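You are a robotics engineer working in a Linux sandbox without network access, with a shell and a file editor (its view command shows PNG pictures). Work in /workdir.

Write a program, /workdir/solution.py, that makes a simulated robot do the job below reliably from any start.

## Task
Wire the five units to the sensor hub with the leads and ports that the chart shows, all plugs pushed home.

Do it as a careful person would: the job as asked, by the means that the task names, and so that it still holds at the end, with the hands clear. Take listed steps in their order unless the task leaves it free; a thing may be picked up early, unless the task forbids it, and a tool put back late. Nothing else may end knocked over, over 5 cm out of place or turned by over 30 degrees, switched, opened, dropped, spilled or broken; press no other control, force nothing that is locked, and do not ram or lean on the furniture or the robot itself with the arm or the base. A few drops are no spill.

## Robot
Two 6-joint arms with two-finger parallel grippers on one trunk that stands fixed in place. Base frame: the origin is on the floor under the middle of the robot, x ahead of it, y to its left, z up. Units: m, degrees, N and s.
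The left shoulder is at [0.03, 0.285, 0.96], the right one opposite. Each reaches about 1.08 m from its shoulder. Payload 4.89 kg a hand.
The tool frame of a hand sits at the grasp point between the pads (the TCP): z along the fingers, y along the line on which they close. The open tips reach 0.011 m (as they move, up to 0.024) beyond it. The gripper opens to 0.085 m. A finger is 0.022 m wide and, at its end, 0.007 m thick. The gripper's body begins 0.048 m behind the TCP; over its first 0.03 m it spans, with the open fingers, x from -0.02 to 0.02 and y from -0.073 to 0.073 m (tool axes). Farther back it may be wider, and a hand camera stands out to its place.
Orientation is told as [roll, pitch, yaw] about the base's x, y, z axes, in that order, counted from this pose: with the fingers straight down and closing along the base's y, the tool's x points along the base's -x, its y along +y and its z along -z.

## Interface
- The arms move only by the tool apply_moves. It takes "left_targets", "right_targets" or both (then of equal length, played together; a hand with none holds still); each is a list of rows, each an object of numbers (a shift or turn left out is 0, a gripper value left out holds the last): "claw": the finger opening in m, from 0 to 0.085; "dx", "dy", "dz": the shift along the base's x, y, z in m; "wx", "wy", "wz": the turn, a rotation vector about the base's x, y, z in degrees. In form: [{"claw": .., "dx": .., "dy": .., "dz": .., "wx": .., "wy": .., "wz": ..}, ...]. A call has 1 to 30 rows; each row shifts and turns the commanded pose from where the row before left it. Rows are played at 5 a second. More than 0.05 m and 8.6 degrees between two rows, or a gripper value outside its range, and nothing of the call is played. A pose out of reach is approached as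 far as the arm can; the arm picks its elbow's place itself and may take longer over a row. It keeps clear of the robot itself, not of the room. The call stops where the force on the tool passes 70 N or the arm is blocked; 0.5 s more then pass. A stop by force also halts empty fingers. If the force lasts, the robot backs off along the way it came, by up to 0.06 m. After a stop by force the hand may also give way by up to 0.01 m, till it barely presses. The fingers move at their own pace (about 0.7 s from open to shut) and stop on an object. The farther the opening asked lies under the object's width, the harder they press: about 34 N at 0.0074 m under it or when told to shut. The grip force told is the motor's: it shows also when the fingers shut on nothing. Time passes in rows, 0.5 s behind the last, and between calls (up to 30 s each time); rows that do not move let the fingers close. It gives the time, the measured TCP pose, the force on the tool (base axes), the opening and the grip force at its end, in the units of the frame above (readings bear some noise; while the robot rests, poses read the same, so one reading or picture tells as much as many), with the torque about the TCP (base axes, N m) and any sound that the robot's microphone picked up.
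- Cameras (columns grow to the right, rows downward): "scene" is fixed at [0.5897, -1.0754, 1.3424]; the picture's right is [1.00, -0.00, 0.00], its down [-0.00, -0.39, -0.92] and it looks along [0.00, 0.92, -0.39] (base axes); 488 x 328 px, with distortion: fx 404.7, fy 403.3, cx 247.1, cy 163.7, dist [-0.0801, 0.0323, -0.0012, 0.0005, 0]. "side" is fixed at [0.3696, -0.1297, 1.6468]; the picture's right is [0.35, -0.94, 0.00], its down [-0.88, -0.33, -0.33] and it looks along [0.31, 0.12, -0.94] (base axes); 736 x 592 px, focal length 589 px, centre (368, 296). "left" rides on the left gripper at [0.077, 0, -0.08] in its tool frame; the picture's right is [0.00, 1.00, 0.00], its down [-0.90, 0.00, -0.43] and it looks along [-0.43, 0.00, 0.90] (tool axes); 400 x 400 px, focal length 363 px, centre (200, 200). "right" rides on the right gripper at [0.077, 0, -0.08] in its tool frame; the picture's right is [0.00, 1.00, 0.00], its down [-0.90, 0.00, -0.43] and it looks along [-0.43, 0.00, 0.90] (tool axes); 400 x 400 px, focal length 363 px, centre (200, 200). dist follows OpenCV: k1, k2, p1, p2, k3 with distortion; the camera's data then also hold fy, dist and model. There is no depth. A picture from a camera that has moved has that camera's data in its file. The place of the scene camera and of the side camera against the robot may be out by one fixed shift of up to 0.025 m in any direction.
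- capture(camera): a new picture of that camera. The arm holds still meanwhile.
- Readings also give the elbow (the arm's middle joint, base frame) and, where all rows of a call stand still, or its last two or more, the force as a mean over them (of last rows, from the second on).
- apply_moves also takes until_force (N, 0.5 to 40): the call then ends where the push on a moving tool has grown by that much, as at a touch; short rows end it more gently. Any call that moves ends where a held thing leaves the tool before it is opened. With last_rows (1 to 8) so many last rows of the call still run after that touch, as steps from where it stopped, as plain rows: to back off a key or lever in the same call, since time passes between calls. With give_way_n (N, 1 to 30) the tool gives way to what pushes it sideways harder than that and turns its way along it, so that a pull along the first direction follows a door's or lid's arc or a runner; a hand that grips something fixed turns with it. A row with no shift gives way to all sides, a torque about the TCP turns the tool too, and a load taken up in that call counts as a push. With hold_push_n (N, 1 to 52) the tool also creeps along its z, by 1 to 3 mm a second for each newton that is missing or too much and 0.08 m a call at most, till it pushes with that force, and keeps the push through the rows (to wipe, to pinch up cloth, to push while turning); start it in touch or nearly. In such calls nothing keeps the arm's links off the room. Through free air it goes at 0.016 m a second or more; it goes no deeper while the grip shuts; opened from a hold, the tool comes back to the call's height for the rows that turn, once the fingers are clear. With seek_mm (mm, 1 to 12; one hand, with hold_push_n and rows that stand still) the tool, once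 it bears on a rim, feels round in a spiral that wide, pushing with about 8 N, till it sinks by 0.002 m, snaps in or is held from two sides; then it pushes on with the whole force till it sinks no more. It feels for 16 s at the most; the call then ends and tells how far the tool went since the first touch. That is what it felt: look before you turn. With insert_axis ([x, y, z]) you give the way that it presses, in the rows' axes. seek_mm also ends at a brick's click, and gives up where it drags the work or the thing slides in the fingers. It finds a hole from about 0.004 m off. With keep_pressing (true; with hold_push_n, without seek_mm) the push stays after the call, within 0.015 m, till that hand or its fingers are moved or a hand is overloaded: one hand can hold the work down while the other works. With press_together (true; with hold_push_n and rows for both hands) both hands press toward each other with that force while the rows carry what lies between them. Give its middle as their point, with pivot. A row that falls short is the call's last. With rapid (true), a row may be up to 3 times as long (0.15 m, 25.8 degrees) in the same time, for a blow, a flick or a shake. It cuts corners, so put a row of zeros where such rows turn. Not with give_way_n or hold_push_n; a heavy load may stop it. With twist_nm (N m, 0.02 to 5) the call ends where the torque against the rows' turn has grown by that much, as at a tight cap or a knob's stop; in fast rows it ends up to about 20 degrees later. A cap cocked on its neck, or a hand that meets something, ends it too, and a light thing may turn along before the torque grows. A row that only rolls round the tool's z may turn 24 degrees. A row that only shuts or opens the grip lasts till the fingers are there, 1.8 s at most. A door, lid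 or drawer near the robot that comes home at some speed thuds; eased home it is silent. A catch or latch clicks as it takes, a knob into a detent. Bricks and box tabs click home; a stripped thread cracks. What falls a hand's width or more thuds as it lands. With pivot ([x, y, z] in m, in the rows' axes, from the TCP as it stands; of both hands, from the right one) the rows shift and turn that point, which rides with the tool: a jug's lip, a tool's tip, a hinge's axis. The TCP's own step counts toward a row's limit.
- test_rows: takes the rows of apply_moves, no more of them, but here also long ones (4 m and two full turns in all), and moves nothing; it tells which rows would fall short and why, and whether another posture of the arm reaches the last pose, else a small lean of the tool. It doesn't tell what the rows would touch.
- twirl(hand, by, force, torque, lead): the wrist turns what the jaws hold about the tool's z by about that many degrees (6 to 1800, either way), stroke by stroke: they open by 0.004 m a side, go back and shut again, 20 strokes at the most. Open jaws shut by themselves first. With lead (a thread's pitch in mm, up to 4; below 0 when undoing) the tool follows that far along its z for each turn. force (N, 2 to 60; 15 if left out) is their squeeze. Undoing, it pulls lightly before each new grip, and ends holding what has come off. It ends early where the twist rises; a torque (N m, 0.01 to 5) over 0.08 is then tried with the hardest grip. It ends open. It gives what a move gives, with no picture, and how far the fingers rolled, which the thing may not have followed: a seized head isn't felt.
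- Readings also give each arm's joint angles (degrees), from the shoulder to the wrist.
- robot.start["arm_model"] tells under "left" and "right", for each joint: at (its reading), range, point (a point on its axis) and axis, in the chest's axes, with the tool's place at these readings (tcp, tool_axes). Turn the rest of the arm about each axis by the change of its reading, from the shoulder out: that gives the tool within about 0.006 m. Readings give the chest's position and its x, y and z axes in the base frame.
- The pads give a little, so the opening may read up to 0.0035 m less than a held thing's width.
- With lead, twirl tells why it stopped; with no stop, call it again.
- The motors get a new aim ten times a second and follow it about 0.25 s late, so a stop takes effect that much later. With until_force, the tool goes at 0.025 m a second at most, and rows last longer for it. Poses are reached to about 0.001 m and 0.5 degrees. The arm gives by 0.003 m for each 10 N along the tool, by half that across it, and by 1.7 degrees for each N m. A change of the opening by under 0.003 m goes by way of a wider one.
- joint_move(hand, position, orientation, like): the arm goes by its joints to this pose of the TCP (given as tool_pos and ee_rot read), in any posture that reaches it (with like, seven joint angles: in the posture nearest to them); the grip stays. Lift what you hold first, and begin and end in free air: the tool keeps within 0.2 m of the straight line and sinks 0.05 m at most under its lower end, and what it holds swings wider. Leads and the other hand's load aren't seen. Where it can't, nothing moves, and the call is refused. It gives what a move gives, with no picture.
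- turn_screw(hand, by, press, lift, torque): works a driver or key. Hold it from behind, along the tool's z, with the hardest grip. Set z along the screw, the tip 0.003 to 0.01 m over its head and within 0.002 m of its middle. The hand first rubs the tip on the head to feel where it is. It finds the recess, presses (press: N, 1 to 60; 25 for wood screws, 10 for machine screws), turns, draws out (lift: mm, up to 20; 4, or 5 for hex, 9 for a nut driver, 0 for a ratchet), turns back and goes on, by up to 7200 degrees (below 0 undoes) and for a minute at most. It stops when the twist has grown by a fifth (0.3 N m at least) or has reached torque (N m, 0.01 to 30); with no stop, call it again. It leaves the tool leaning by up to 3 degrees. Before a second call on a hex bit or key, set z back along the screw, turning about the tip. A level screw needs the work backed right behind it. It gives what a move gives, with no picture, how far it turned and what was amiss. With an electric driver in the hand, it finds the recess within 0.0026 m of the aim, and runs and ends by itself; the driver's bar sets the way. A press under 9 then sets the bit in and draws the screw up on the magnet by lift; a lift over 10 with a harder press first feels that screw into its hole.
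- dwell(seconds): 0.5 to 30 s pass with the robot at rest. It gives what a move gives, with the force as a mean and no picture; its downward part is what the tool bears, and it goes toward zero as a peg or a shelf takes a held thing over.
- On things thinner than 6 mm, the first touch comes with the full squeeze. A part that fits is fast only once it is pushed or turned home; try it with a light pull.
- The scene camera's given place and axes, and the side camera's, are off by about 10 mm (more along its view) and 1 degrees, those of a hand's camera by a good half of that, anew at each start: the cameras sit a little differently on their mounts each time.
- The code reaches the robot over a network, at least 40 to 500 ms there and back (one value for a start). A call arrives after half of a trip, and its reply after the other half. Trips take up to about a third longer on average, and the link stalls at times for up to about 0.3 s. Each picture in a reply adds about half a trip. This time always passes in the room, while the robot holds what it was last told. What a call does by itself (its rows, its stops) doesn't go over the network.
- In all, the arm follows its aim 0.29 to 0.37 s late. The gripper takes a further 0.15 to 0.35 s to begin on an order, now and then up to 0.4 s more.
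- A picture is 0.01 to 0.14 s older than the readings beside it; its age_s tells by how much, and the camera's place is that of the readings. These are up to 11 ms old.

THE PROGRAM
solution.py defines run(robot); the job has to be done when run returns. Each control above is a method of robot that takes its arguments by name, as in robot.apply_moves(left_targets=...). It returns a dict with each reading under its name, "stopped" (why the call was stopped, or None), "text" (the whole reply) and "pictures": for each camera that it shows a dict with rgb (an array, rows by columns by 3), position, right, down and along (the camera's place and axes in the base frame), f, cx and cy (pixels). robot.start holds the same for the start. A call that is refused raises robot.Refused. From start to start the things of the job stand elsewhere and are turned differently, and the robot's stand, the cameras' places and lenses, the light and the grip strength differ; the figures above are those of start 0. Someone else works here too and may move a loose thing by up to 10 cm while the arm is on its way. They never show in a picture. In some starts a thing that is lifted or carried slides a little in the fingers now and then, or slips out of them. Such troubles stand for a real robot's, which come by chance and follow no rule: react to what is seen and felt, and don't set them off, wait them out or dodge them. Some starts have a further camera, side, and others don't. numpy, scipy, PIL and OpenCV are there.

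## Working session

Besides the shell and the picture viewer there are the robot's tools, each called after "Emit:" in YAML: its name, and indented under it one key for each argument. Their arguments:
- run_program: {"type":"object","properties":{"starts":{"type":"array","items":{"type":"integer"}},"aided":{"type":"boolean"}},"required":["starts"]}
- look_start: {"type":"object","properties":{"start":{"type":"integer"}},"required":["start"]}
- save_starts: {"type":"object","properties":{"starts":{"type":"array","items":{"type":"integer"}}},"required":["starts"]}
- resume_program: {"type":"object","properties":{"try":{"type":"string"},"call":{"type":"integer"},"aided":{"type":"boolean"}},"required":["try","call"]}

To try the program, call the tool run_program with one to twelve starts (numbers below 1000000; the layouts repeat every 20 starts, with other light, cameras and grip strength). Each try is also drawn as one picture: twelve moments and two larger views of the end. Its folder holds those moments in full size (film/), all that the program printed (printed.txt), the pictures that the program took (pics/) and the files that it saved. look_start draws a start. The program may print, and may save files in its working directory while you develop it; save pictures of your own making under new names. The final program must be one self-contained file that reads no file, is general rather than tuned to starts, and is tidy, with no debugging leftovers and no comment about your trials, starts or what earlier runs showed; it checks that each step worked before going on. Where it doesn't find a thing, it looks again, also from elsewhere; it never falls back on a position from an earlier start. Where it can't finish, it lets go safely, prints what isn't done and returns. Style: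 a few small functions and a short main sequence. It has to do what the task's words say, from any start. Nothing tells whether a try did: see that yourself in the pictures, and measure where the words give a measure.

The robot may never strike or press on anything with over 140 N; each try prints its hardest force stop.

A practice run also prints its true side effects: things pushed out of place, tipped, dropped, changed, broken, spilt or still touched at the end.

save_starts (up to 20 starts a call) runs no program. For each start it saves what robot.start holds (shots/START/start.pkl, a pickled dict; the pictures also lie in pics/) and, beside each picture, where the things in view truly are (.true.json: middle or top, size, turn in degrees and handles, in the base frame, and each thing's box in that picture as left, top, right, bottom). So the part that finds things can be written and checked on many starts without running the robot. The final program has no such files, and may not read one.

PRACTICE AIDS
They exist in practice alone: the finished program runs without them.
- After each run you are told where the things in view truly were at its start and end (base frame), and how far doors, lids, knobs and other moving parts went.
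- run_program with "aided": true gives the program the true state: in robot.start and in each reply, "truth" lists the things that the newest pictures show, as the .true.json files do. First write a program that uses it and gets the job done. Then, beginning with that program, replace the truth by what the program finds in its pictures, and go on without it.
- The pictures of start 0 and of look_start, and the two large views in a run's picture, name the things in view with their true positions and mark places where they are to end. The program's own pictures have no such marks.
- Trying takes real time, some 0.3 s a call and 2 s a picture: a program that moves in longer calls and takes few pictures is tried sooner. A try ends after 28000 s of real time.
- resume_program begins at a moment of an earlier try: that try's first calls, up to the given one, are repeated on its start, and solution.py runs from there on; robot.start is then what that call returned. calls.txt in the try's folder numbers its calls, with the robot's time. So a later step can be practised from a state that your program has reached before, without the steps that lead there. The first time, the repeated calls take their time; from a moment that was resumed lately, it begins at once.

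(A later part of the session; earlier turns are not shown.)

Emit:
run_program:
  starts: [169,189,209,173,193,213,120,124,127,132,138,101]

```text
start 169: the program ran to its end; ended at 616 s after 332 calls; force stops 0; side effects: none; picture: runs/019_start169/film.png
truly, at the start (base frame, m): green lead middle [0.466, 0.031, 0.743]; green plug middle [0.476, 0.138, 0.747], turned -20.0 degrees; green plug middle [0.527, 0.119, 0.747], turned -20.0 degrees; red lead middle [0.565, -0.012, 0.743]; red plug middle [0.604, 0.088, 0.747], turned -36.0 degrees; red plug middle [0.648, 0.057, 0.747], turned -36.0 degrees; white lead middle [0.763, -0.172, 0.744]; white plug middle [0.855, -0.113, 0.747], turned -71.0 degrees; white plug middle [0.86, -0.15, 0.747], turned -58.0 degrees; blue lead middle [0.736, -0.107, 0.744]; blue plug middle [0.773, -0.001, 0.747], turned -33.0 degrees; blue plug middle [0.819, -0.044, 0.747], turned -36.0 degrees; yellow lead middle [0.621, -0.081, 0.743]; yellow plug middle [0.691, 0.001, 0.747], turned -55.0 degrees; yellow plug middle [0.721, -0.043, 0.747], turned -53.0 degrees; wiring chart middle [0.9, 0.221, 0.873], turned -45.0 degrees
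truly, at the end (base frame, m): green lead middle [0.575, 0.13, 0.76]; green plug middle [0.576, 0.261, 0.78], turned -45.0 degrees; green plug middle [0.706, 0.131, 0.78], turned -45.0 degrees; red lead middle [0.626, 0.077, 0.762]; red plug middle [0.629, 0.208, 0.78], turned -45.0 degrees; red plug middle [0.757, 0.08, 0.78], turned -45.0 degrees; white lead middle [0.8, -0.086, 0.764]; white plug middle [0.782, 0.054, 0.78], turned -45.0 degrees; white plug middle [0.94, -0.103, 0.78], turned -45.0 degrees; blue lead middle [0.75, -0.033, 0.76]; blue plug middle [0.731, 0.105, 0.78], turned -44.0 degrees; blue plug middle [0.887, -0.05, 0.78], turned -46.0 degrees; yellow lead middle [0.696, 0.019, 0.762]; yellow plug middle [0.68, 0.156, 0.78], turned -45.0 degrees; yellow plug middle [0.834, 0.003, 0.78], turned -46.0 degrees

start 189: the program ran to its end; ended at 632 s after 344 calls; force stops 0; side effects: none; picture: runs/019_start189/film.png
truly, at the start (base frame, m): green lead middle [0.466, 0.031, 0.743]; green plug middle [0.476, 0.138, 0.747], turned -20.0 degrees; green plug middle [0.527, 0.119, 0.747], turned -20.0 degrees; red lead middle [0.565, -0.012, 0.743]; red plug middle [0.604, 0.088, 0.747], turned -36.0 degrees; red plug middle [0.648, 0.057, 0.747], turned -36.0 degrees; white lead middle [0.763, -0.172, 0.744]; white plug middle [0.855, -0.113, 0.747], turned -71.0 degrees; white plug middle [0.86, -0.15, 0.747], turned -58.0 degrees; blue lead middle [0.736, -0.107, 0.744]; blue plug middle [0.773, -0.001, 0.747], turned -33.0 degrees; blue plug middle [0.819, -0.044, 0.747], turned -36.0 degrees; yellow lead middle [0.621, -0.081, 0.743]; yellow plug middle [0.691, 0.001, 0.747], turned -55.0 degrees; yellow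 plug middle [0.721, -0.043, 0.747], turned -53.0 degrees; wiring chart middle [0.9, 0.221, 0.873], turned -45.0 degrees
truly, at the end (base frame, m): green lead middle [0.575, 0.13, 0.759]; green plug middle [0.576, 0.261, 0.78], turned -45.0 degrees; green plug middle [0.706, 0.131, 0.779], turned -45.0 degrees; red lead middle [0.626, 0.077, 0.761]; red plug middle [0.629, 0.208, 0.78], turned -45.0 degrees; red plug middle [0.757, 0.08, 0.779], turned -45.0 degrees; white lead middle [0.8, -0.086, 0.764]; white plug middle [0.782, 0.054, 0.78], turned -45.0 degrees; white plug middle [0.94, -0.103, 0.78], turned -45.0 degrees; blue lead middle [0.75, -0.034, 0.759]; blue plug middle [0.732, 0.105, 0.78], turned -44.0 degrees; blue plug middle [0.886, -0.05, 0.78], turned -46.0 degrees; yellow lead middle [0.695, 0.02, 0.761]; yellow plug middle [0.68, 0.156, 0.78], turned -45.0 degrees; yellow plug middle [0.833, 0.003, 0.78], turned -46.0 degrees

start 209: the program ran to its end; ended at 662 s after 322 calls; force stops 0; side effects: none; picture: runs/019_start209/film.png
truly, at the start (base frame, m): green lead middle [0.466, 0.031, 0.743]; green plug middle [0.476, 0.138, 0.747], turned -20.0 degrees; green plug middle [0.527, 0.119, 0.747], turned -20.0 degrees; red lead middle [0.565, -0.012, 0.743]; red plug middle [0.604, 0.088, 0.747], turned -36.0 degrees; red plug middle [0.648, 0.057, 0.747], turned -36.0 degrees; white lead middle [0.763, -0.172, 0.744]; white plug middle [0.855, -0.113, 0.747], turned -71.0 degrees; white plug middle [0.86, -0.15, 0.747], turned -58.0 degrees; blue lead middle [0.736, -0.107, 0.744]; blue plug middle [0.773, -0.001, 0.747], turned -33.0 degrees; blue plug middle [0.819, -0.044, 0.747], turned -36.0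 degrees; yellow lead middle [0.621, -0.081, 0.743]; yellow plug middle [0.691, 0.001, 0.747], turned -55.0 degrees; yellow plug middle [0.721, -0.043, 0.747], turned -53.0 degrees; wiring chart middle [0.9, 0.221, 0.873], turned -45.0 degrees
truly, at the end (base frame, m): green lead middle [0.575, 0.13, 0.76]; green plug middle [0.576, 0.261, 0.78], turned -45.0 degrees; green plug middle [0.706, 0.131, 0.78], turned -45.0 degrees; red lead middle [0.626, 0.078, 0.762]; red plug middle [0.629, 0.208, 0.78], turned -45.0 degrees; red plug middle [0.757, 0.08, 0.78], turned -45.0 degrees; white lead middle [0.8, -0.086, 0.764]; white plug middle [0.782, 0.054, 0.78], turned -45.0 degrees; white plug middle [0.94, -0.103, 0.78], turned -45.0 degrees; blue lead middle [0.751, -0.034, 0.76]; blue plug middle [0.732, 0.105, 0.78], turned -44.0 degrees; blue plug middle [0.887, -0.05, 0.78], turned -45.0 degrees; yellow lead middle [0.696, 0.019, 0.761]; yellow plug middle [0.68, 0.156, 0.78], turned -45.0 degrees; yellow plug middle [0.834, 0.003, 0.78], turned -46.0 degrees

start 173: the program ran to its end; ended at 834 s after 473 calls; force stops 0; side effects: none; picture: runs/019_start173/film.png
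truly, at the start (base frame, m): green lead middle [0.5, 0.035, 0.746]; green plug middle [0.489, 0.141, 0.747], turned -9.0 degrees; green plug middle [0.547, 0.134, 0.748], turned -14.0 degrees; red lead middle [0.514, 0.051, 0.76]; red plug middle [0.594, 0.114, 0.747], turned -98.0 degrees; red plug middle [0.619, 0.068, 0.748], turned 8.0 degrees; white lead middle [0.846, -0.222, 0.743]; white plug middle [0.859, -0.115, 0.747], turned -22.0 degrees; white plug middle [0.909, -0.135, 0.747], turned -22.0 degrees; blue lead middle [0.724, -0.187, 0.743]; blue plug middle [0.732, -0.081, 0.747], turned -19.0 degrees; blue plug middle [0.783, -0.099, 0.747], turned -19.0 degrees; yellow lead middle [0.686, -0.072, 0.743]; yellow plug middle [0.72, 0.029, 0.747], turned -34.0 degrees; yellow plug middle [0.765, -0.001, 0.747], turned -34.0 degrees; wiring chart middle [0.9, 0.221, 0.873], turned -45.0 degrees
truly, at the end (base frame, m): green lead middle [0.579, 0.127, 0.761]; green plug middle [0.576, 0.261, 0.78], turned -45.0 degrees; green plug middle [0.706, 0.131, 0.78], turned -45.0 degrees; red lead middle [0.63, 0.075, 0.766]; red plug middle [0.629, 0.208, 0.78], turned -79.0 degrees; red plug middle [0.756, 0.08, 0.781], turned 41.0 degrees; white lead middle [0.8, -0.087, 0.766]; white plug middle [0.782, 0.054, 0.78], turned -45.0 degrees; white plug middle [0.94, -0.103, 0.78], turned -45.0 degrees; blue lead middle [0.747, -0.033, 0.768]; blue plug middle [0.731, 0.105, 0.78], turned -45.0 degrees; blue plug middle [0.887, -0.05, 0.78], turned -45.0 degrees; yellow lead middle [0.696, 0.019, 0.76]; yellow plug middle [0.681, 0.156, 0.78], turned -45.0 degrees; yellow plug middle [0.834, 0.003, 0.78], turned -45.0 degrees

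start 193: the program ran to its end; ended at 835 s after 377 calls; force stops 0; side effects: none; picture: runs/019_start193/film.png
truly, at the start (base frame, m): green lead middle [0.5, 0.035, 0.746]; green plug middle [0.489, 0.141, 0.747], turned -9.0 degrees; green plug middle [0.547, 0.134, 0.748], turned -14.0 degrees; red lead middle [0.514, 0.051, 0.76]; red plug middle [0.594, 0.114, 0.747], turned -98.0 degrees; red plug middle [0.619, 0.068, 0.748], turned 8.0 degrees; white lead middle [0.846, -0.222, 0.743]; white plug middle [0.859, -0.115, 0.747], turned -22.0 degrees; white plug middle [0.909, -0.135, 0.747], turned -22.0 degrees; blue lead middle [0.724, -0.187, 0.743]; blue plug middle [0.732, -0.081, 0.747], turned -19.0 degrees; blue plug middle [0.783, -0.099, 0.747], turned -19.0 degrees; yellow lead middle [0.686, -0.072, 0.743]; yellow plug middle [0.72, 0.029, 0.747], turned -34.0 degrees; yellow plug middle [0.765, -0.001, 0.747], turned -34.0 degrees; wiring chart middle [0.9, 0.221, 0.873], turned -45.0 degrees
truly, at the end (base frame, m): green lead middle [0.575, 0.13, 0.761]; green plug middle [0.576, 0.261, 0.78], turned -45.0 degrees; green plug middle [0.706, 0.131, 0.78], turned -45.0 degrees; red lead middle [0.626, 0.078, 0.761]; red plug middle [0.629, 0.208, 0.78], turned -45.0 degrees; red plug middle [0.757, 0.08, 0.78], turned -45.0 degrees; white lead middle [0.8, -0.086, 0.764]; white plug middle [0.782, 0.054, 0.78], turned -45.0 degrees; white plug middle [0.94, -0.103, 0.78], turned -45.0 degrees; blue lead middle [0.749, -0.033, 0.763]; blue plug middle [0.731, 0.105, 0.78], turned -45.0 degrees; blue plug middle [0.887, -0.05, 0.78], turned -45.0 degrees; yellow lead middle [0.697, 0.019, 0.76]; yellow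 plug middle [0.68, 0.156, 0.78], turned -45.0 degrees; yellow plug middle [0.834, 0.003, 0.78], turned -45.0 degrees

start 213: the program ran to its end; ended at 4720 s after 1729 calls; force stops 0; side effects: none; picture: runs/019_start213/film.png
truly, at the start (base frame, m): green lead middle [0.5, 0.035, 0.746]; green plug middle [0.489, 0.141, 0.747], turned -9.0 degrees; green plug middle [0.547, 0.134, 0.748], turned -14.0 degrees; red lead middle [0.514, 0.051, 0.76]; red plug middle [0.594, 0.114, 0.747], turned -98.0 degrees; red plug middle [0.619, 0.068, 0.748], turned 8.0 degrees; white lead middle [0.846, -0.222, 0.743]; white plug middle [0.859, -0.115, 0.747], turned -22.0 degrees; white plug middle [0.909, -0.135, 0.747], turned -22.0 degrees; blue lead middle [0.724, -0.187, 0.743]; blue plug middle [0.732, -0.081, 0.747], turned -19.0 degrees; blue plug middle [0.783, -0.099, 0.747], turned -19.0 degrees; yellow lead middle [0.686, -0.072, 0.743]; yellow plug middle [0.72, 0.029, 0.747], turned -34.0 degrees; yellow plug middle [0.765, -0.001, 0.747], turned -34.0 degrees; wiring chart middle [0.9, 0.221, 0.873], turned -45.0 degrees
truly, at the end (base frame, m): green lead middle [0.575, 0.13, 0.762]; green plug middle [0.576, 0.261, 0.78], turned -45.0 degrees; green plug middle [0.706, 0.131, 0.78], turned -45.0 degrees; red lead middle [0.768, -0.146, 0.759]; red plug middle [0.847, -0.171, 0.75], turned 119.0 degrees; red plug middle [0.82, -0.23, 0.75], turned 32.0 degrees; white lead middle [0.845, -0.221, 0.743]; white plug middle [0.859, -0.115, 0.747], turned -24.0 degrees; white plug middle [0.91, -0.135, 0.747], turned -20.0 degrees; blue lead middle [0.724, -0.187, 0.743]; blue plug middle [0.732, -0.081, 0.747],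 turned -19.0 degrees; blue plug middle [0.783, -0.098, 0.747], turned -17.0 degrees; yellow lead middle [0.696, 0.019, 0.76]; yellow plug middle [0.68, 0.156, 0.78], turned -45.0 degrees; yellow plug middle [0.834, 0.003, 0.78], turned -45.0 degrees
Not done: these leads are not plugged in at both ends: blue, red, white

start 120: the program ran to its end; ended at 668 s after 355 calls; force stops 0; side effects: none; picture: runs/019_start120/film.png
truly, at the start (base frame, m): green lead middle [0.422, 0.099, 0.743]; green plug middle [0.498, 0.175, 0.747], turned -59.0 degrees; green plug middle [0.525, 0.128, 0.747], turned -59.0 degrees; red lead middle [0.529, 0.006, 0.744]; red plug middle [0.573, 0.113, 0.747], turned -31.0 degrees; red plug middle [0.598, 0.073, 0.748], turned -26.0 degrees; white lead middle [0.778, -0.264, 0.743]; white plug middle [0.797, -0.158, 0.747], turned -24.0 degrees; white plug middle [0.846, -0.18, 0.747], turned -24.0 degrees; blue lead middle [0.621, -0.13, 0.743]; blue plug middle [0.707, -0.066, 0.747], turned -68.0 degrees; blue plug middle [0.727, -0.116, 0.747], turned -68.0 degrees; yellow lead middle [0.605, -0.015, 0.744]; yellow plug middle [0.682, 0.058, 0.747], turned -60.0 degrees; yellow plug middle [0.709, 0.012, 0.747], turned -62.0 degrees
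truly, at the end (base frame, m): green lead middle [0.575, 0.129, 0.762]; green plug middle [0.576, 0.261, 0.78], turned -45.0 degrees; green plug middle [0.706, 0.131, 0.78], turned -45.0 degrees; red lead middle [0.628, 0.074, 0.761]; red plug middle [0.629, 0.206, 0.78], turned -40.0 degrees; red plug middle [0.756, 0.08, 0.78], turned -48.0 degrees; white lead middle [0.8, -0.086, 0.764]; white plug middle [0.782, 0.054, 0.78], turned -45.0 degrees; white plug middle [0.94, -0.103, 0.78], turned -45.0 degrees; blue lead middle [0.749, -0.032, 0.76]; blue plug middle [0.731, 0.105, 0.78], turned -45.0 degrees; blue plug middle [0.887, -0.05, 0.78], turned -45.0 degrees; yellow lead middle [0.695, 0.019, 0.765]; yellow plug middle [0.68, 0.156, 0.78], turned -45.0 degrees; yellow plug middle [0.834, 0.003, 0.78], turned -45.0 degrees

start 124: the program ran to its end; ended at 717 s after 314 calls; force stops 0; side effects: none; picture: runs/019_start124/film.png
truly, at the start (base frame, m): green lead middle [0.418, 0.073, 0.743]; green plug middle [0.492, 0.15, 0.747], turned -58.0 degrees; green plug middle [0.521, 0.104, 0.747], turned -58.0 degrees; red lead middle [0.521, -0.048, 0.744]; red plug middle [0.54, 0.058, 0.747], turned -24.0 degrees; red plug middle [0.584, 0.037, 0.747], turned -22.0 degrees; white lead middle [0.697, -0.31, 0.743]; white plug middle [0.715, -0.204, 0.747], turned -24.0 degrees; white plug middle [0.764, -0.226, 0.747], turned -24.0 degrees; blue lead middle [0.718, -0.16, 0.743]; blue plug middle [0.765, -0.083, 0.747], turned -24.0 degrees; blue plug middle [0.815, -0.105, 0.747], turned -24.0 degrees; yellow lead middle [0.573, -0.061, 0.744]; yellow plug middle [0.647, 0.016, 0.747], turned -59.0 degrees; yellow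 plug middle [0.675, -0.03, 0.747], turned -58.0 degrees; wiring chart middle [0.862, 0.185, 0.873], turned -42.0 degrees
truly, at the end (base frame, m): green lead middle [0.54, 0.094, 0.762]; green plug middle [0.54, 0.226, 0.78], turned -45.0 degrees; green plug middle [0.671, 0.096, 0.78], turned -45.0 degrees; red lead middle [0.593, 0.04, 0.76]; red plug middle [0.594, 0.172, 0.78], turned -42.0 degrees; red plug middle [0.721, 0.045, 0.78], turned -46.0 degrees; white lead middle [0.766, -0.121, 0.76]; white plug middle [0.747, 0.019, 0.78], turned -45.0 degrees; white plug middle [0.904, -0.139, 0.78], turned -45.0 degrees; blue lead middle [0.708, -0.061, 0.766]; blue plug middle [0.696, 0.07, 0.78], turned -45.0 degrees; blue plug middle [0.851, -0.086, 0.78], turned -45.0 degrees; yellow lead middle [0.659, -0.017, 0.765]; yellow plug middle [0.645, 0.121, 0.78], turned -45.0 degrees; yellow plug middle [0.798, -0.033, 0.78], turned -45.0 degrees

start 127: the program ran to its end; ended at 714 s after 406 calls; force stops 0; side effects: none; picture: runs/019_start127/film.png
truly, at the start (base frame, m): green lead middle [0.457, 0.162, 0.743]; green plug middle [0.529, 0.241, 0.747], turned -57.0 degrees; green plug middle [0.559, 0.196, 0.747], turned -57.0 degrees; red lead middle [0.546, 0.009, 0.744]; red plug middle [0.563, 0.12, 0.747], turned -22.0 degrees; red plug middle [0.607, 0.089, 0.747], turned -18.0 degrees; white lead middle [0.802, -0.271, 0.743]; white plug middle [0.827, -0.167, 0.747], turned -28.0 degrees; white plug middle [0.875, -0.192, 0.747], turned -28.0 degrees; blue lead middle [0.688, -0.093, 0.743]; blue plug middle [0.76, -0.014, 0.747], turned -57.0 degrees; blue plug middle [0.789, -0.059, 0.747], turned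 -57.0 degrees; yellow lead middle [0.63, -0.006, 0.744]; yellow plug middle [0.705, 0.07, 0.747], turned -57.0 degrees; yellow plug middle [0.733, 0.024, 0.747], turned -61.0 degrees; wiring chart middle [0.905, 0.225, 0.873], turned -45.0 degrees
truly, at the end (base frame, m): green lead middle [0.575, 0.13, 0.76]; green plug middle [0.576, 0.261, 0.78], turned -45.0 degrees; green plug middle [0.706, 0.131, 0.78], turned -45.0 degrees; red lead middle [0.626, 0.078, 0.761]; red plug middle [0.629, 0.208, 0.78], turned -45.0 degrees; red plug middle [0.757, 0.08, 0.78], turned -45.0 degrees; white lead middle [0.8, -0.086, 0.762]; white plug middle [0.782, 0.054, 0.78], turned -45.0 degrees; white plug middle [0.94, -0.103, 0.78], turned -45.0 degrees; blue lead middle [0.748, -0.033, 0.763]; blue plug middle [0.731, 0.105, 0.78], turned -44.0 degrees; blue plug middle [0.887, -0.05, 0.78], turned -45.0 degrees; yellow lead middle [0.696, 0.018, 0.759]; yellow plug middle [0.681, 0.155, 0.78], turned -42.0 degrees; yellow plug middle [0.834, 0.003, 0.78], turned -46.0 degrees

start 132: the program ran to its end; ended at 806 s after 415 calls; force stops 0; side effects: none; picture: runs/019_start132/film.png
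truly, at the start (base frame, m): green lead middle [0.406, 0.023, 0.744]; green plug middle [0.473, 0.108, 0.747], turned -54.0 degrees; green plug middle [0.505, 0.063, 0.747], turned -51.0 degrees; red lead middle [0.48, 0.008, 0.743]; red plug middle [0.575, 0.057, 0.747], turned -77.0 degrees; red plug middle [0.587, 0.004, 0.747], turned -77.0 degrees; white lead middle [0.603, -0.242, 0.742]; white plug middle [0.681, -0.168, 0.748], turned -61.0 degrees; white plug middle [0.707, -0.216, 0.747], turned -61.0 degrees; blue lead middle [0.679, -0.18, 0.751]; blue plug middle [0.719, -0.109, 0.747], turned -19.0 degrees; blue plug middle [0.77, -0.127, 0.747], turned -20.0 degrees; yellow lead middle [0.606, -0.056, 0.743]; yellow plug middle [0.632, 0.05, 0.747], turned -34.0 degrees; yellow plug middle [0.677, 0.02, 0.747], turned -34.0 degrees; wiring chart middle [0.865, 0.186, 0.873], turned -45.0 degrees
truly, at the end (base frame, m): green lead middle [0.54, 0.094, 0.76]; green plug middle [0.54, 0.226, 0.78], turned -45.0 degrees; green plug middle [0.67, 0.096, 0.78], turned -45.0 degrees; red lead middle [0.591, 0.043, 0.76]; red plug middle [0.593, 0.173, 0.78], turned -45.0 degrees; red plug middle [0.721, 0.045, 0.78], turned -45.0 degrees; white lead middle [0.763, -0.121, 0.76]; white plug middle [0.747, 0.018, 0.78], turned -42.0 degrees; white plug middle [0.903, -0.138, 0.78], turned -49.0 degrees; blue lead middle [0.71, -0.06, 0.771]; blue plug middle [0.696, 0.07, 0.78], turned -45.0 degrees; blue plug middle [0.852, -0.086, 0.78], turned -45.0 degrees; yellow lead middle [0.662, -0.018, 0.763]; yellow plug middle [0.645, 0.121, 0.78], turned -45.0 degrees; yellow plug middle [0.798, -0.032, 0.78], turned -45.0 degrees

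start 138: the program ran to its end; ended at 665 s after 345 calls; force stops 0; side effects: none; picture: runs/019_start138/film.png
truly, at the start (base frame, m): green lead middle [0.454, -0.193, 0.743]; green plug middle [0.49, -0.093, 0.747], turned -37.0 degrees; green plug middle [0.555, -0.139, 0.747], turned -51.0 degrees; red lead middle [0.553, -0.136, 0.744]; red plug middle [0.574, -0.031, 0.747], turned -26.0 degrees; red plug middle [0.619, -0.053, 0.747], turned -23.0 degrees; white lead middle [0.738, -0.417, 0.743]; white plug middle [0.759, -0.312, 0.747], turned -25.0 degrees; white plug middle [0.807, -0.335, 0.747], turned -25.0 degrees; blue lead middle [0.634, -0.255, 0.743]; blue plug middle [0.724, -0.199, 0.747], turned -72.0 degrees; blue plug middle [0.743, -0.25, 0.747], turned -73.0 degrees; yellow lead middle [0.577, -0.212, 0.744]; yellow plug middle [0.657, -0.134, 0.747], turned -55.0 degrees; yellow plug middle [0.67, -0.176, 0.747], turned -52.0 degrees; wiring chart middle [0.865, 0.044, 0.873], turned -45.0 degrees
truly, at the end (base frame, m): green lead middle [0.54, -0.047, 0.76]; green plug middle [0.54, 0.084, 0.78], turned -45.0 degrees; green plug middle [0.67, -0.046, 0.78], turned -45.0 degrees; red lead middle [0.591, -0.099, 0.76]; red plug middle [0.593, 0.031, 0.78], turned -45.0 degrees; red plug middle [0.721, -0.097, 0.78], turned -45.0 degrees; white lead middle [0.765, -0.263, 0.764]; white plug middle [0.747, -0.122, 0.78], turned -45.0 degrees; white plug middle [0.904, -0.28, 0.78], turned -45.0 degrees; blue lead middle [0.713, -0.21, 0.763]; blue plug middle [0.696, -0.071, 0.78], turned -45.0 degrees; blue plug middle [0.851, -0.227, 0.78], turned -45.0 degrees; yellow lead middle [0.66, -0.158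, 0.762]; yellow plug middle [0.645, -0.021, 0.78], turned -45.0 degrees; yellow plug middle [0.798, -0.174, 0.78], turned -45.0 degrees

start 101: the program ran to its end; ended at 601 s after 335 calls; force stops 0; side effects: none; picture: runs/019_start101/film.png
truly, at the start (base frame, m): green lead middle [0.43, 0.086, 0.744]; green plug middle [0.497, 0.177, 0.747], turned -45.0 degrees; green plug middle [0.522, 0.127, 0.747], turned -48.0 degrees; red lead middle [0.443, 0.013, 0.744]; red plug middle [0.526, 0.061, 0.748], turned -81.0 degrees; red plug middle [0.559, 0.023, 0.747], turned -73.0 degrees; white lead middle [0.738, -0.279, 0.743]; white plug middle [0.801, -0.192, 0.747], turned -50.0 degrees; white plug middle [0.836, -0.233, 0.747], turned -50.0 degrees; blue lead middle [0.752, -0.176, 0.743]; blue plug middle [0.813, -0.088, 0.747], turned -49.0 degrees; blue plug middle [0.848, -0.129, 0.747], turned -49.0 degrees; yellow lead middle [0.666, -0.132, 0.743]; yellow plug middle [0.672, -0.026, 0.747], turned -18.0 degrees; yellow plug middle [0.724, -0.043, 0.747], turned -18.0 degrees; wiring chart middle [0.865, 0.186, 0.873], turned -45.0 degrees
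truly, at the end (base frame, m): green lead middle [0.54, 0.094, 0.762]; green plug middle [0.54, 0.226, 0.78], turned -45.0 degrees; green plug middle [0.67, 0.095, 0.78], turned -45.0 degrees; red lead middle [0.591, 0.042, 0.761]; red plug middle [0.594, 0.172, 0.78], turned -44.0 degrees; red plug middle [0.721, 0.045, 0.78], turned -45.0 degrees; white lead middle [0.765, -0.122, 0.762]; white plug middle [0.747, 0.019, 0.78], turned -45.0 degrees; white plug middle [0.904, -0.139, 0.78], turned -45.0 degrees; blue lead middle [0.714, -0.068, 0.76]; blue plug middle [0.696, 0.07, 0.78], turned -45.0 degrees; blue plug middle [0.851, -0.086, 0.78], turned -45.0 degrees; yellow lead middle [0.659, -0.016, 0.764]; yellow plug middle [0.645, 0.121, 0.779], turned -45.0 degrees; yellow plug middle [0.798, -0.033, 0.78], turned -45.0 degrees
```

```bash
cd /workdir && python3 summ.py 019 | cut -c1-1500; grep seated_plug runs/019_start120/log.txt | cut -c1-150
```

```text
019_start101 | BLUE: P@44 t crowded C8@67 h s1 C4@87 h | RED: C1@108 h s1 C5@125 h | GREEN: s1 haul_in@150 P@150 t P@168 P@170 C0@174 h s1 C3@192 h | YELLOW: s3 P@211 t C2@231 h s1 C7@248 h | WHITE: P@263 t C9@283 h s1 C6@300 h | INSPECT@313 ok END 600.9 n=10
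019_start120 S | BLUE: P@43 t C4@64 h s1 C8@81 h | YELLOW: crowded crowded | RED: C1@119 h s1 C5@136 h | GREEN: P@156 t C0@176 h s1 C3@193 h | YELLOW: P@213 t P@231 t C2@251 h s1 C7@269 h | WHITE: P@284 t C9@304 h s1 C6@321 h | INSPECT@334 ok END 668.4 n=10
019_start124 | WHITE: C9@44 h s1 C6@61 h | RED: C1@84 h s1 C5@102 h | GREEN: P@122 t C0@142 h s1 C3@160 h | YELLOW: P@184 t C2@205 h s1 C7@224 h | BLUE: P@241 t C8@262 h s1 C4@280 h | INSPECT@293 ok END 716.3 n=10
019_start127 | YELLOW: S C2@46 h s1 S C7@71 h | GREEN: P@93 t C0@114 h s1 C3@136 h | RED: s1 haul_in@164 P@164 t P@184 t P@204 t C1@227 h s1 C5@246 h | BLUE: P@268 t C4@288 h s1 C8@306 h | WHITE: S P@323 t C9@347 h s1 C6@367 h | INSPECT@383 ok END 713.5 n=10
019_start132 | WHITE: crowded NOGRASP | GREEN: P@53 t P@71 t C0@91 h s1 crowded C3@108+5 h | WHITE: crowded NOGRASP P@134 t C6@154 h s1 C9@171 h | RED: P@190 t C1@210 h s1 C5@227 h | YELLOW: P@246 t C2@266 h s1 C7@283 h | BLUE: P@298 t C8@318 F1 P@326 t P@344 t C8@364 h s1 C4@381 h | INSPECT@394 ok END 805.8 n=10
019_start138 | GREEN: C0@45 h s1 C3@62 h | RED: P@82 t P@100 t C1@120 h s1 C5@138 h | YELLOW: P@158 t crowded C2@182 h s1 C7@199 h | BLUE: P@218 t C8@240 h s1 C4@258 h | WHITE: P@273 t C9@293 h s1 C6@310 h | INSPECT@323 ok END 665.1 n=10
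019_start169 | GREEN: P@42 t C0@62 h s1 C3@80 h | YELLOW: P@99 t P@118 P@120 crowded C7@126 h s1 crowded C2@143+5 h | BLUE: S C8@166 h s1 S C4@185 h | RED: P@206 t C1@226 h s1 C5@243 h | WHITE: P@259 t C9@280 h s1 C6@298 h | INSPECT@311 ok END 615.6 n=10
019_start173 | YELLOW: P@45 t C2@66 h s1 C7@84 h | GREEN: C0@106 F1 | RED: C1@124 h s1 crowded s1 | GREEN: C0@151 h s1 S NOGRASP s1 P@171 s1 S NOGRASP s1 P@178 s1 S NOGRASP s1 P@185 s1 S NOGRASP s1 | RED: s1 NOGRASP s1 P@203 t s1 C5@225 h | BLUE: P@246 t C8@266 h s1 C4@283 h | WHITE: S P@303 t C9@323 h s1 C6@340 h | GREEN: s1 S NOGRASP s1 P@361 t HEARD pop c379 s1 | INSPECT@380 EMPTY ok | GREEN: P@400 S t C0@421 h s1 C3@438 h | INSPECT@452 ok END 833.8 n=10
019_start189 | GREEN: P@41 t C0@62 h s1 C3@81 h | YELLOW: P@100 t C2@121 h s1 C7@140 BADHOLD F2 s1 C7@158 h | BLUE: S C8@180 h s1 S C4@198 h | RED: P@218 t s3 C1@239 h s1 C5@256 h | WHITE: P@272 t C9@293 h s1 C6@310 h | INSPECT@323 ok END 632.4 n=10
019_start193 | YELLOW: P@45 t C7@68 h s1 C2@88 h | GREEN: C0@111 h s1 S C3@131 h | RED: P@154 t C1@174 F1 P@182 t C1@203 h s1 C5@222 h | BLUE: P@242 t C8@262 h s1 C4@282 h | WHITE: S P@298 t C9@319 h s1 C6@339 h | INSPECT@354 ok END 835.2 n=10
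019_start209 | GREEN: P@42 t C0@62 h s1 C3@79 h | YELLOW: P@98 t C2@118 h s1 C7@137 h | BLUE: S C8@159 h s1 S C4@177 h | RED: P@197 t C1@217 h s1 C5@234 h | WHITE: P@249 t C9@269 h s1 C6@287 h | INSPECT@300 ok END 661.4 n=10
019_start213 | YELLOW: P@41 t C2@62 h S s1 C7@82 h | GREEN: C0@106 h S s1 S C3@126 h | RED: P@145 t P@163 t P@181 t F2 S s1 NOGRASP S S s1 | WHITE: S S C9@225 F1 S | RED: P@241 P@243 S s1 NOGRASP S P@263 S NOGRASP NOGRASP | WHITE: S S C9@282 F1 S P@292 t GONE F2 S S C9@306 F1 S P@316 S t HEARD thud c322 F2 S S C9@336 F1 S P@347 S t S F2 S S C9@362 F1 S | BLUE: crowded crowded | RED: P@391 t F2 P@405 t F2 P@420 t F2 S crowded crowded C1@439+20 F1 | BLUE: C8@458 F1 P@468 t F2 C8@485 F1 P@494 t F2 crowded crowded C4@512+25 F1 P@522 t F2 crowded crowded | RED: P@550 t F2 P@564 t F2 P@578 t F2 S crowded crowded C5@599+35 F1 | WHITE: S S C9@619 F1 S P@629 t F2 S S C9@647 F1 S P@657 S t S F2 S S S C9@672 F1 S P@682 t F2 S S C9@700 F1 S | BLUE: crowded crowded P@723 t F2 crowded crowded P@743 t F2 crowded crowded P@763 t F2 crowded crowded | WHITE: S S C9@795 F1 S P@805 S t S F2 S S S C9@820 F1 S P@830 t F2 S S C9@849 F1 S P@859 S t F2 S S C9@878 F1 S | BLUE: crowded crowded P@901 t F2 crowded crowded P@921 t F2 crowded crowded P@942 t F2 crowded crowded | RED: P@969 t F2 P@983 t F2 P@997 t F2 S crowded crowded | BLUE: crowded crowded P@1032 t F2 crowded crowded P@1053 t F2 crowded crowded P@1073 t F2 crowded crowded | RED: P@1099 t F2 P@1114 t F2 P@1128 t F2 S crowded crowded | BLUE: crowded crowded P@1164 t F2 crowded crowded P@1184 t F2 crowded crowded P@1204 t F2 crowded crowded | WHITE: S S C9@1234 F1 S P@1244 t F2 S S C9@1262 F1 S P@1273 S t S F2 S S S C9@1288 F1 S P@1299 t F2 
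  seated_plug V336 [-0.013, 0.22, 0.04, 0.0, 0.0] = [-0.013, 0.2203, 0.04, 1.3333, 0.0]
  seated_plug V338 [-0.0129, 0.145, 0.0399, 0.0, 0.0] = [-0.0136, 0.1437, 0.0399, 5.3333, 0.0]
  seated_plug V340 [-0.0127, 0.072, 0.0399, 0.0, 0.0] = [-0.0121, 0.072, 0.0399, 1.3333, 0.0]
  seated_plug V342 [-0.013, 0.036, 0.04, 0.0, 0.0] = [-0.0126, 0.036, 0.04, 0.0, 0.0]
  seated_plug V344 [-0.0131, 0.0, 0.04, 0.0, 0.0] = [-0.0128, 0.0, 0.04, 1.3333, 0.0]
  seated_plug V346 [-0.0131, -0.036, 0.0401, 0.0, 0.0] = [-0.0131, -0.035, 0.0401, -2.6667, 0.0]
  seated_plug V348 [-0.0131, -0.0719, 0.04, 0.0, 0.0] = [-0.0131, -0.0719, 0.04, 0.0, 0.0]
  seated_plug V350 [-0.0129, -0.1449, 0.04, 0.0, 0.0] = [-0.0132, -0.1449, 0.04, 0.0, 0.0]
  seated_plug V352 [-0.0128, -0.2199, 0.0399, 0.0, 0.0] = [-0.0132, -0.2206, 0.0399, -1.3333, 0.0]
  seated_plug V354 [-0.013, -0.2949, 0.04, 0.0, 0.0] = [-0.013, -0.2949, 0.04, 0.0, 0.0]
```

```bash
cd /workdir && grep -n "wire_lead B red" runs/019_start213/log.txt | head -2; awk '/c143\] wire_lead/,/c300/' runs/019_start213/log.txt | grep -v -E "lying V|hemmed_in|overlap" | cut -c1-190 | head -120; python3 show.py 019_213:143-232
```

```text
170:[322s c143] wire_lead B red
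305:[558s c239] wire_lead B red
[322s c143] wire_lead B red
  search B red = (V145 [[-0.104, 0.0974, 0.007, 320.6667, 0.0], [-0.1268, 0.0656, 0.007, 309.0, 0.0]])
  open_place B V145 red [[-0.104, 0.0974, 0.007, 320.6667, 0.0], [-0.1268, 0.0656, 0.007, 309.0, 0.0]] [] = ([-0.2, 0.0715, 0.007] 51.36)
  [327s c145] drag B V145 red arr(187, 4) [[-0.104, 0.0974, 0.007, 320.6667, 0.0], [-0.1268, 0.0656, 0.007, 309.0, 0.0]] [-0.2, 0.0715, 0.007] 51.36
    [332s c147] take_cable B red [-0.2215, 0.2053, 0.003, 139.3793, 0.04] -40.62
      mv c149 to [-0.2215, 0.2053, 0.0735] err [ 0.9 -0.8 -1.3] att [-40.8   0.1  -0.1] F [1.  0.6 0. ] op 0.04  
      still_there V150 red [-0.2215, 0.2053, 0.003, 139.3793, 0.04] = True
      mv c151 to [-0.2215, 0.2053, 0.0295] err [0.4 0.5 0.8] att [-40.8   0.1  -0.1] F [ 0.9  0.4 -0.3] op 0.04  
      mv c152 to [-0.2215, 0.2053, 0.0215] err [ 0.4 -0.3  0.7] att [-40.8   0.1  -0.1] F [-0.  -0.3  2.2] op 0.04  
      mv c153 to [-0.221, 0.205, 0.0247] err [-0.8  0.1 -0.4] att [-40.8   0.1  -0.1] F [-0.6 -1.1  0.3] op 0.04  
      grip c154 0.0065 -> 0.0059 0.1 F [ 0.4 -0.1 -0.3]  
      grip c155 0.002 -> 0.0037 4.8 F [-0.5 -0.9  0. ]  
    = True
    [357s c155] pull_cable H [-0.3573, 0.0627, 0.003] 51.36
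      mv c156 to [-0.2219, 0.2051, 0.0363] err [ 0.2 -0.1  0. ] att [-40.3   0.1  -0.1] F [ 0.6  0.4 -1.2] op 0.0037  
      mv c157 to [-0.3573, 0.0627, 0.0363] err [0.2 1.5 0.2] att [11.  -0.1  0.3] F [ 0.4  0.2 -0.3] op 0.0037  
      grip c158 0.04 -> 0.0404 0.0 F [ 0.3  0.8 -0.2]  
      mv c159 to [-0.3571, 0.0642, 0.0416] err [-0.3  0.1  0.2] att [-14.8  -0.2  -0.1] F [-0.7  0.   0. ] op 0.0404  
    = None
    grip c160 0.0404 -> 0.0404 0.0 F [-0.8 -0.6 -0.6]  
    mv c161 to [-0.3574, 0.0643, 0.1117] err [1.1 0.1 0.5] att [-14.7  -0.2  -0.2] F [0.2 0.1 0.6] op 0.0404  
  = None
  search B red = (V163 [[-0.189, 0.0725, 0.007, 0.0, 0.0], [-0.2015, 0.0985, 0.007, 11.6667, 0.0]])
  open_place B V163 red [[-0.189, 0.0725, 0.007, 0.0, 0.0]] [[-0.2015, 0.0985, 0.007, 11.6667, 0.0]] = ([-0.21, 0.0425, 0.007] 10)
  [380s c163] drag B V163 red arr(80, 4) [[-0.189, 0.0725, 0.007, 0.0, 0.0]] [-0.21, 0.0425, 0.007] 10
    [384s c165] take_cable B red [-0.2722, 0.0665, 0.003, -174.3941, 0.04] 5.606
      mv c167 to [-0.2722, 0.0665, 0.0735] err [0.6 0.7 0.1] att [ 5.7  0.1 -0.1] F [0.4 0.1 0.2] op 0.04  
      still_there V168 red [-0.2722, 0.0665, 0.003, -174.3941, 0.04] = True
      mv c169 to [-0.2722, 0.0665, 0.0295] err [-0.4 -1.5 -0.2] att [ 5.7 -0.  -0.1] F [ 0.4 -0.   0.2] op 0.04  
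      mv c170 to [-0.2722, 0.0665, 0.0215] err [-0.4  0.7  0.8] att [ 5.7 -0.   0. ] F [0.1 0.4 1.1] op 0.04  
      mv c171 to [-0.2727, 0.0672, 0.0248] err [0.4 0.1 0. ] att [ 5.7 -0.  -0.1] F [ 0.2  0.1 -0.3] op 0.04  
      grip c172 0.0065 -> 0.006 0.0 F [ 0.8 -0.6  1. ]  
      grip c173 0.002 -> 0.0039 11.3 F [-0.5 -0.2  0.4]  
    = True
    [403s c173] pull_cable H [-0.268, 0.0219, 0.003] 10
      mv c174 to [-0.2722, 0.0674, 0.0368] err [ 0.1  0.1 -0.4] att [ 5.7 -0.  -0.1] F [-0.6  0.2 -0.2] op 0.0039  
      mv c175 to [-0.268, 0.0219, 0.0364] err [-0.4  0.1  0. ] att [15.8  0.1  0.2] F [-0.2 -0.5  0.5] op 0.0039  
      grip c176 0.04 -> 0.0395 0.0 F [ 0.5 -0.4 -0.1]  
      mv c177 to [-0.2685, 0.022, 0.0414] err [-0.1 -0.1 -0.4] att [10.9  0.  -0.1] F [-0.4 -0.5  0.4] op 0.0395  
    = None
    grip c178 0.0395 -> 0.0395 0.1 F [ 0.3  0.1 -0.3]  
    mv c179 to [-0.2687, 0.0219, 0.111] err [0.3 0.1 1.1] att [10.9  0.  -0.1] F [ 1.3 -0.3 -0.8] op 0.0395  
  = None
  search B red = (V181 [[-0.194, 0.05, 0.007, 20.6667, 0.0], [-0.2059, 0.0638, 0.007, 30.0, 0.0]])
  open_place B V181 red [[-0.194, 0.05, 0.007, 20.6667, 0.0]] [[-0.2059, 0.0638, 0.007, 30.0, 0.0]] = ([-0.21, 0.01, 0.007] 9.333)
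  [420s c181] drag B V181 red arr(65, 4) [[-0.194, 0.05, 0.007, 20.6667, 0.0]] [-0.21, 0.01, 0.007] 9.333
    [424s c183] take_cable B red [-0.2323, 0.0342, 0.003, -153.2003, 0.04] 26.8
      mv c185 to [-0.2323, 0.0342, 0.0735] err [-0.5  1.  -0.5] att [27.1 -0.   0. ] F [ 0.4 -0.2 -0.7] op 0.04  
      still_there V186 red [-0.2323, 0.0342, 0.003, -153.2003, 0.04] = True
      mv c187 to [-0.2323, 0.0342, 0.0295] err [0.9 0.2 0.3] att [27.1 -0.   0. ] F [ 0.4 -0.1  0.2] op 0.04  
      mv c188 to [-0.2323, 0.0342, 0.0215] err [0.7 0.2 0.7] att [27.1 -0.   0. ] F [-0.1  0.1  2.4] op 0.04  
      mv c189 to [-0.2315, 0.0344, 0.0247] err [ 0.  0. -1.] att [27.1 -0.   0. ] F [-1.  -0.4 -0.8] op 0.04  
      grip c190 0.0065 -> 0.0071 0.3 F [-0.8 -0.2  2. ]  
      grip c191 0.002 -> 0.0 0.1 F [ 0.6  0.8 -0.6]  
    = False
    grip c192 0.023 -> 0.0 0.1 F [-0.2 -0.4  0.6]  
    mv c193 to [-0.2442, 0.0564, 0.0905] err [-0.2 -0.8 -0.7] att [27.4 -0.7  6.1] F [-0.6 -0.8  0. ] op 0.0  
  = None
  mv c202 to [-0.1681, -0.3016, 0.3578] err [-1.  20.1 -0.5] att [-0.  -9.8 -0.1] F [0.8 0.4 0.2] op 0.0  
  search B red = (V196 [[-0.1821, -0.0246, 0.007, 74.0, 0.0]])
  run_up V205 red [-0.1798, -0.033, 0.007, 53.0, 0.0] = 0
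  within_grasp B red [-0.1821, -0.0246, 0.007, 74.0, 0.0] = None
  mv c207 to [-0.1681, -0.3357, 0.3578] err [-1.1 33.4 -8.4] att [ 6.3 -9.5 -0.4] F [-0.8  0.8  0.2] op 0.0  
  mv c214 to [-0.1681, -0.2979, 0.3578] err [-2.2 13.7 -1.5] att [-0.1 -9.9 -0.1] F [-0.1  0.  -0.4] op 0.0  
  search B red = (V210 [[-0.1823, 0.1075, 0.007, 81.0, 0.0]])
= None
next_lead B (yellow green red) = white
[507s c219] wire_lead B white
  mv c221 to [-0.1681, -0.2955, 0.3578] err [-1.1 12.1 -0.9] att [ 0.2 -9.8 -0.1] F [-0.6 -0.1  0. ] op 0.0  
  search B white = (V222 [[-0.058, -0.296, 0.007, 23.0, 0.0], [-0.0795, -0.2463, 0.007, 20.6667, 0.0]])
  mv c224 to [0.0048, -0.2693, 0.2524] err [-165.6  -11.8   98.3] att [ 1.2 -9.3 -0.7] F [-0.4 -0.4 -0.2] op 0.0  
  run_up V225 white [-0.0569, -0.2961, 0.007, 23.0, 0.0] = 0
  within_grasp B white [-0.058, -0.296, 0.007, 23.0, 0.0] = ([-0.0569, -0.2961, 0.007, 23.0, 0.0] 0)
  [516s c225] connect B white [-0.0569, -0.2961, 0.007, 23.0, 0.0] 0 9
    [516s c225] take_plug B white [-0.0569, -0.2961, 0.007, 23.0, 0.0] 0
      mv c227 to [-0.0662, -0.3, 0.0777] err [-0.6  1.  -0.4] att [23.2 14.9  0.2] F [ 0.   0.6 -0.1] op 0.004  
      still_there V228 white [-0.0569, -0.2961, 0.007, 23.0, 0.0] = True
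      mv c229 to [-0.0662, -0.3, 0.0277] err [ 0.6 -0.6  0.2] att [22.9 15.1 -0.2] F [ 0.4 -0.3  0.2] op 0.004  
      grip c230 0.0065 -> 0.004 0.0 F [ 0.3 -0.   0.4]  
      grip c231 0.023 -> 0.0044 0.1 F [ 0.3 -0.4  0.1]  
      mv c232 to [-0.0656, -0.3006, 0.098] err [0.  0.4 0.1] att [22.9 15.1 -0.2] F [0.6 0.6 0. ] op 0.0044  
    = None
  = False
  mv c234 to [-0.1681, -0.295, 0.3578] err [  3.7  -0.1 -10.6] att [ 1.  -8.8 -0.2] F [ 1.1 -0.  -0.7] op 0.0044  
  search B white = (V235 [[-0.0565, -0.2957, 0.007, 23.0, 0.0], [-0.0791, -0.2461, 0.007, 20.6667, 0.0]])
= None
next_lead B (yellow green red white) = red
[558s c239] wire_lead B red
  search B red = (V241 [[-0.2157, -0.2036, 0.007, 140.6667, 0.0], [-0.1447, -0.2537, 0.007, 161.6667, 0.0]])
  open_place B V241 red [[-0.2157, -0.2036, 0.007, 140.6667, 0.0]] [[-0.1447, -0.2537, 0.007, 161.6667, 0.0]] = ([-0.2, -0.2536, 0.007] -20.67)
  [561s c241] drag B V241 red arr(14, 4) [[-0.2157, -0.2036, 0.007, 140.6667, 0.0]] [-0.2, -0.2536, 0.007] -20.67
  = None
  search B red = (V243 [[-0.1137, -0.363, 0.007, 320.6667, 0.0], [-0.1532, -0.3364, 0.007, 318.6667, 0.0]])
  open_place B V243 red [[-0.1532, -0.3364, 0.007, 318.6667, 0.0]] [[-0.1137, -0.363, 0.007, 320.6667, 0.0]] = ([-0.21, -0.3164, 0.007] 11.33)
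  [565s c243] drag B V243 red arr(73, 4) [[-0.1532, -0.3364, 0.007, 318.6667, 0.0]] [-0.21, -0.3164, 0.007] 11.33
  = None
  mv c245 to [-0.1681, -0.2968, 0.3578] err [-2.5 11.8 -0.5] att [-0.  -9.7 -0.1] F [-0.2  0.1 -0.7] op 0.0046  
  search B red = (V251 [[-0.2162, -0.2605, 0.007, 129.0, 0.0]])
  within_grasp B red [-0.2162, -0.2605, 0.007, 129.0, 0.0] = None
  mv c256 to [-0.1681, -0.3374, 0.3578] err [-1.9 49.5 -1.2] att [-0.  -9.5 -0.2] F [-0.5  0.1  0.4] op 0.0049  
  search B red = (V263 [[-0.2169, -0.2621, 0.007, 129.0, 0.0], [-0.1352, -0.3235, 0.007, 157.0, 0.0]])
  open_place B V263 red [[-0.2169, -0.2621, 0.007, 129.0, 0.0]] [[-0.1352, -0.3235, 0.007, 157.0, 0.0]] = ([-0.23, -0.2721, 0.007] -9)
  [606s c263] drag B V263 red arr(38, 4) [[-0.2169, -0.2621, 0.007, 129.0, 0.0]] [-0.23, -0.2721, 0.007] -9
  = None
  mv c265 to [-0.1681, -0.2918, 0.3578] err [-0.9 10.5 -0.2] att [ 0.2 -9.8  0. ] F [ 0.1  0.3 -0.1] op 0.0049  
  search B red = (V268 [[-0.2172, 0.0418, 0.007, 140.6667, 0.0], [-0.2, 0.044, 0.007, -11.6667, 0.0]])
  run_up V270 red [-0.2059, 0.0498, 0.007, 7.0, 0.0] = 0.045
  within_grasp B red [-0.2, 0.044, 0.007, -11.6667, 0.0] = None
  within_grasp B red [-0.2172, 0.0418, 0.007, 140.6667, 0.0] = None
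  search B red = (V272 [[-0.1931, -0.0872, 0.007, 18.3333, 0.0], [-0.2143, -0.105, 0.007, 136.0, 0.0]])
= None
next_lead B (yellow green red white red) = white
[634s c276] wire_lead B white
  mv c278 to [-0.1681, -0.2955, 0.3578] err [ 0.1 17.2  0.2] att [ 0.1 -9.8  0. ] F [ 0.6 -1.   0.1] op 0.0049  
  search B white = (V279 [[-0.0569, -0.2959, 0.007, 23.0, 0.0], [-0.0795, -0.2463, 0.007, 20.6667, 0.0]])
  mv c281 to [0.0059, -0.2693, 0.2524] err [-165.9   -8.1   99.2] att [ 1.5 -9.3 -0.4] F [-0.6 -0.9 -0.3] op 0.0049  
  run_up V282 white [-0.0569, -0.2959, 0.007, 23.0, 0.0] = 0
  within_grasp B white [-0.0569, -0.2959, 0.007, 23.0, 0.0] = ([-0.0569, -0.2959, 0.007, 23.0, 0.0] 0)
  [643s c282] connect B white [-0.0569, -0.2959, 0.007, 23.0, 0.0] 0 9
    [643s c282] take_plug B white [-0.0569, -0.2959, 0.007, 23.0, 0.0] 0
```

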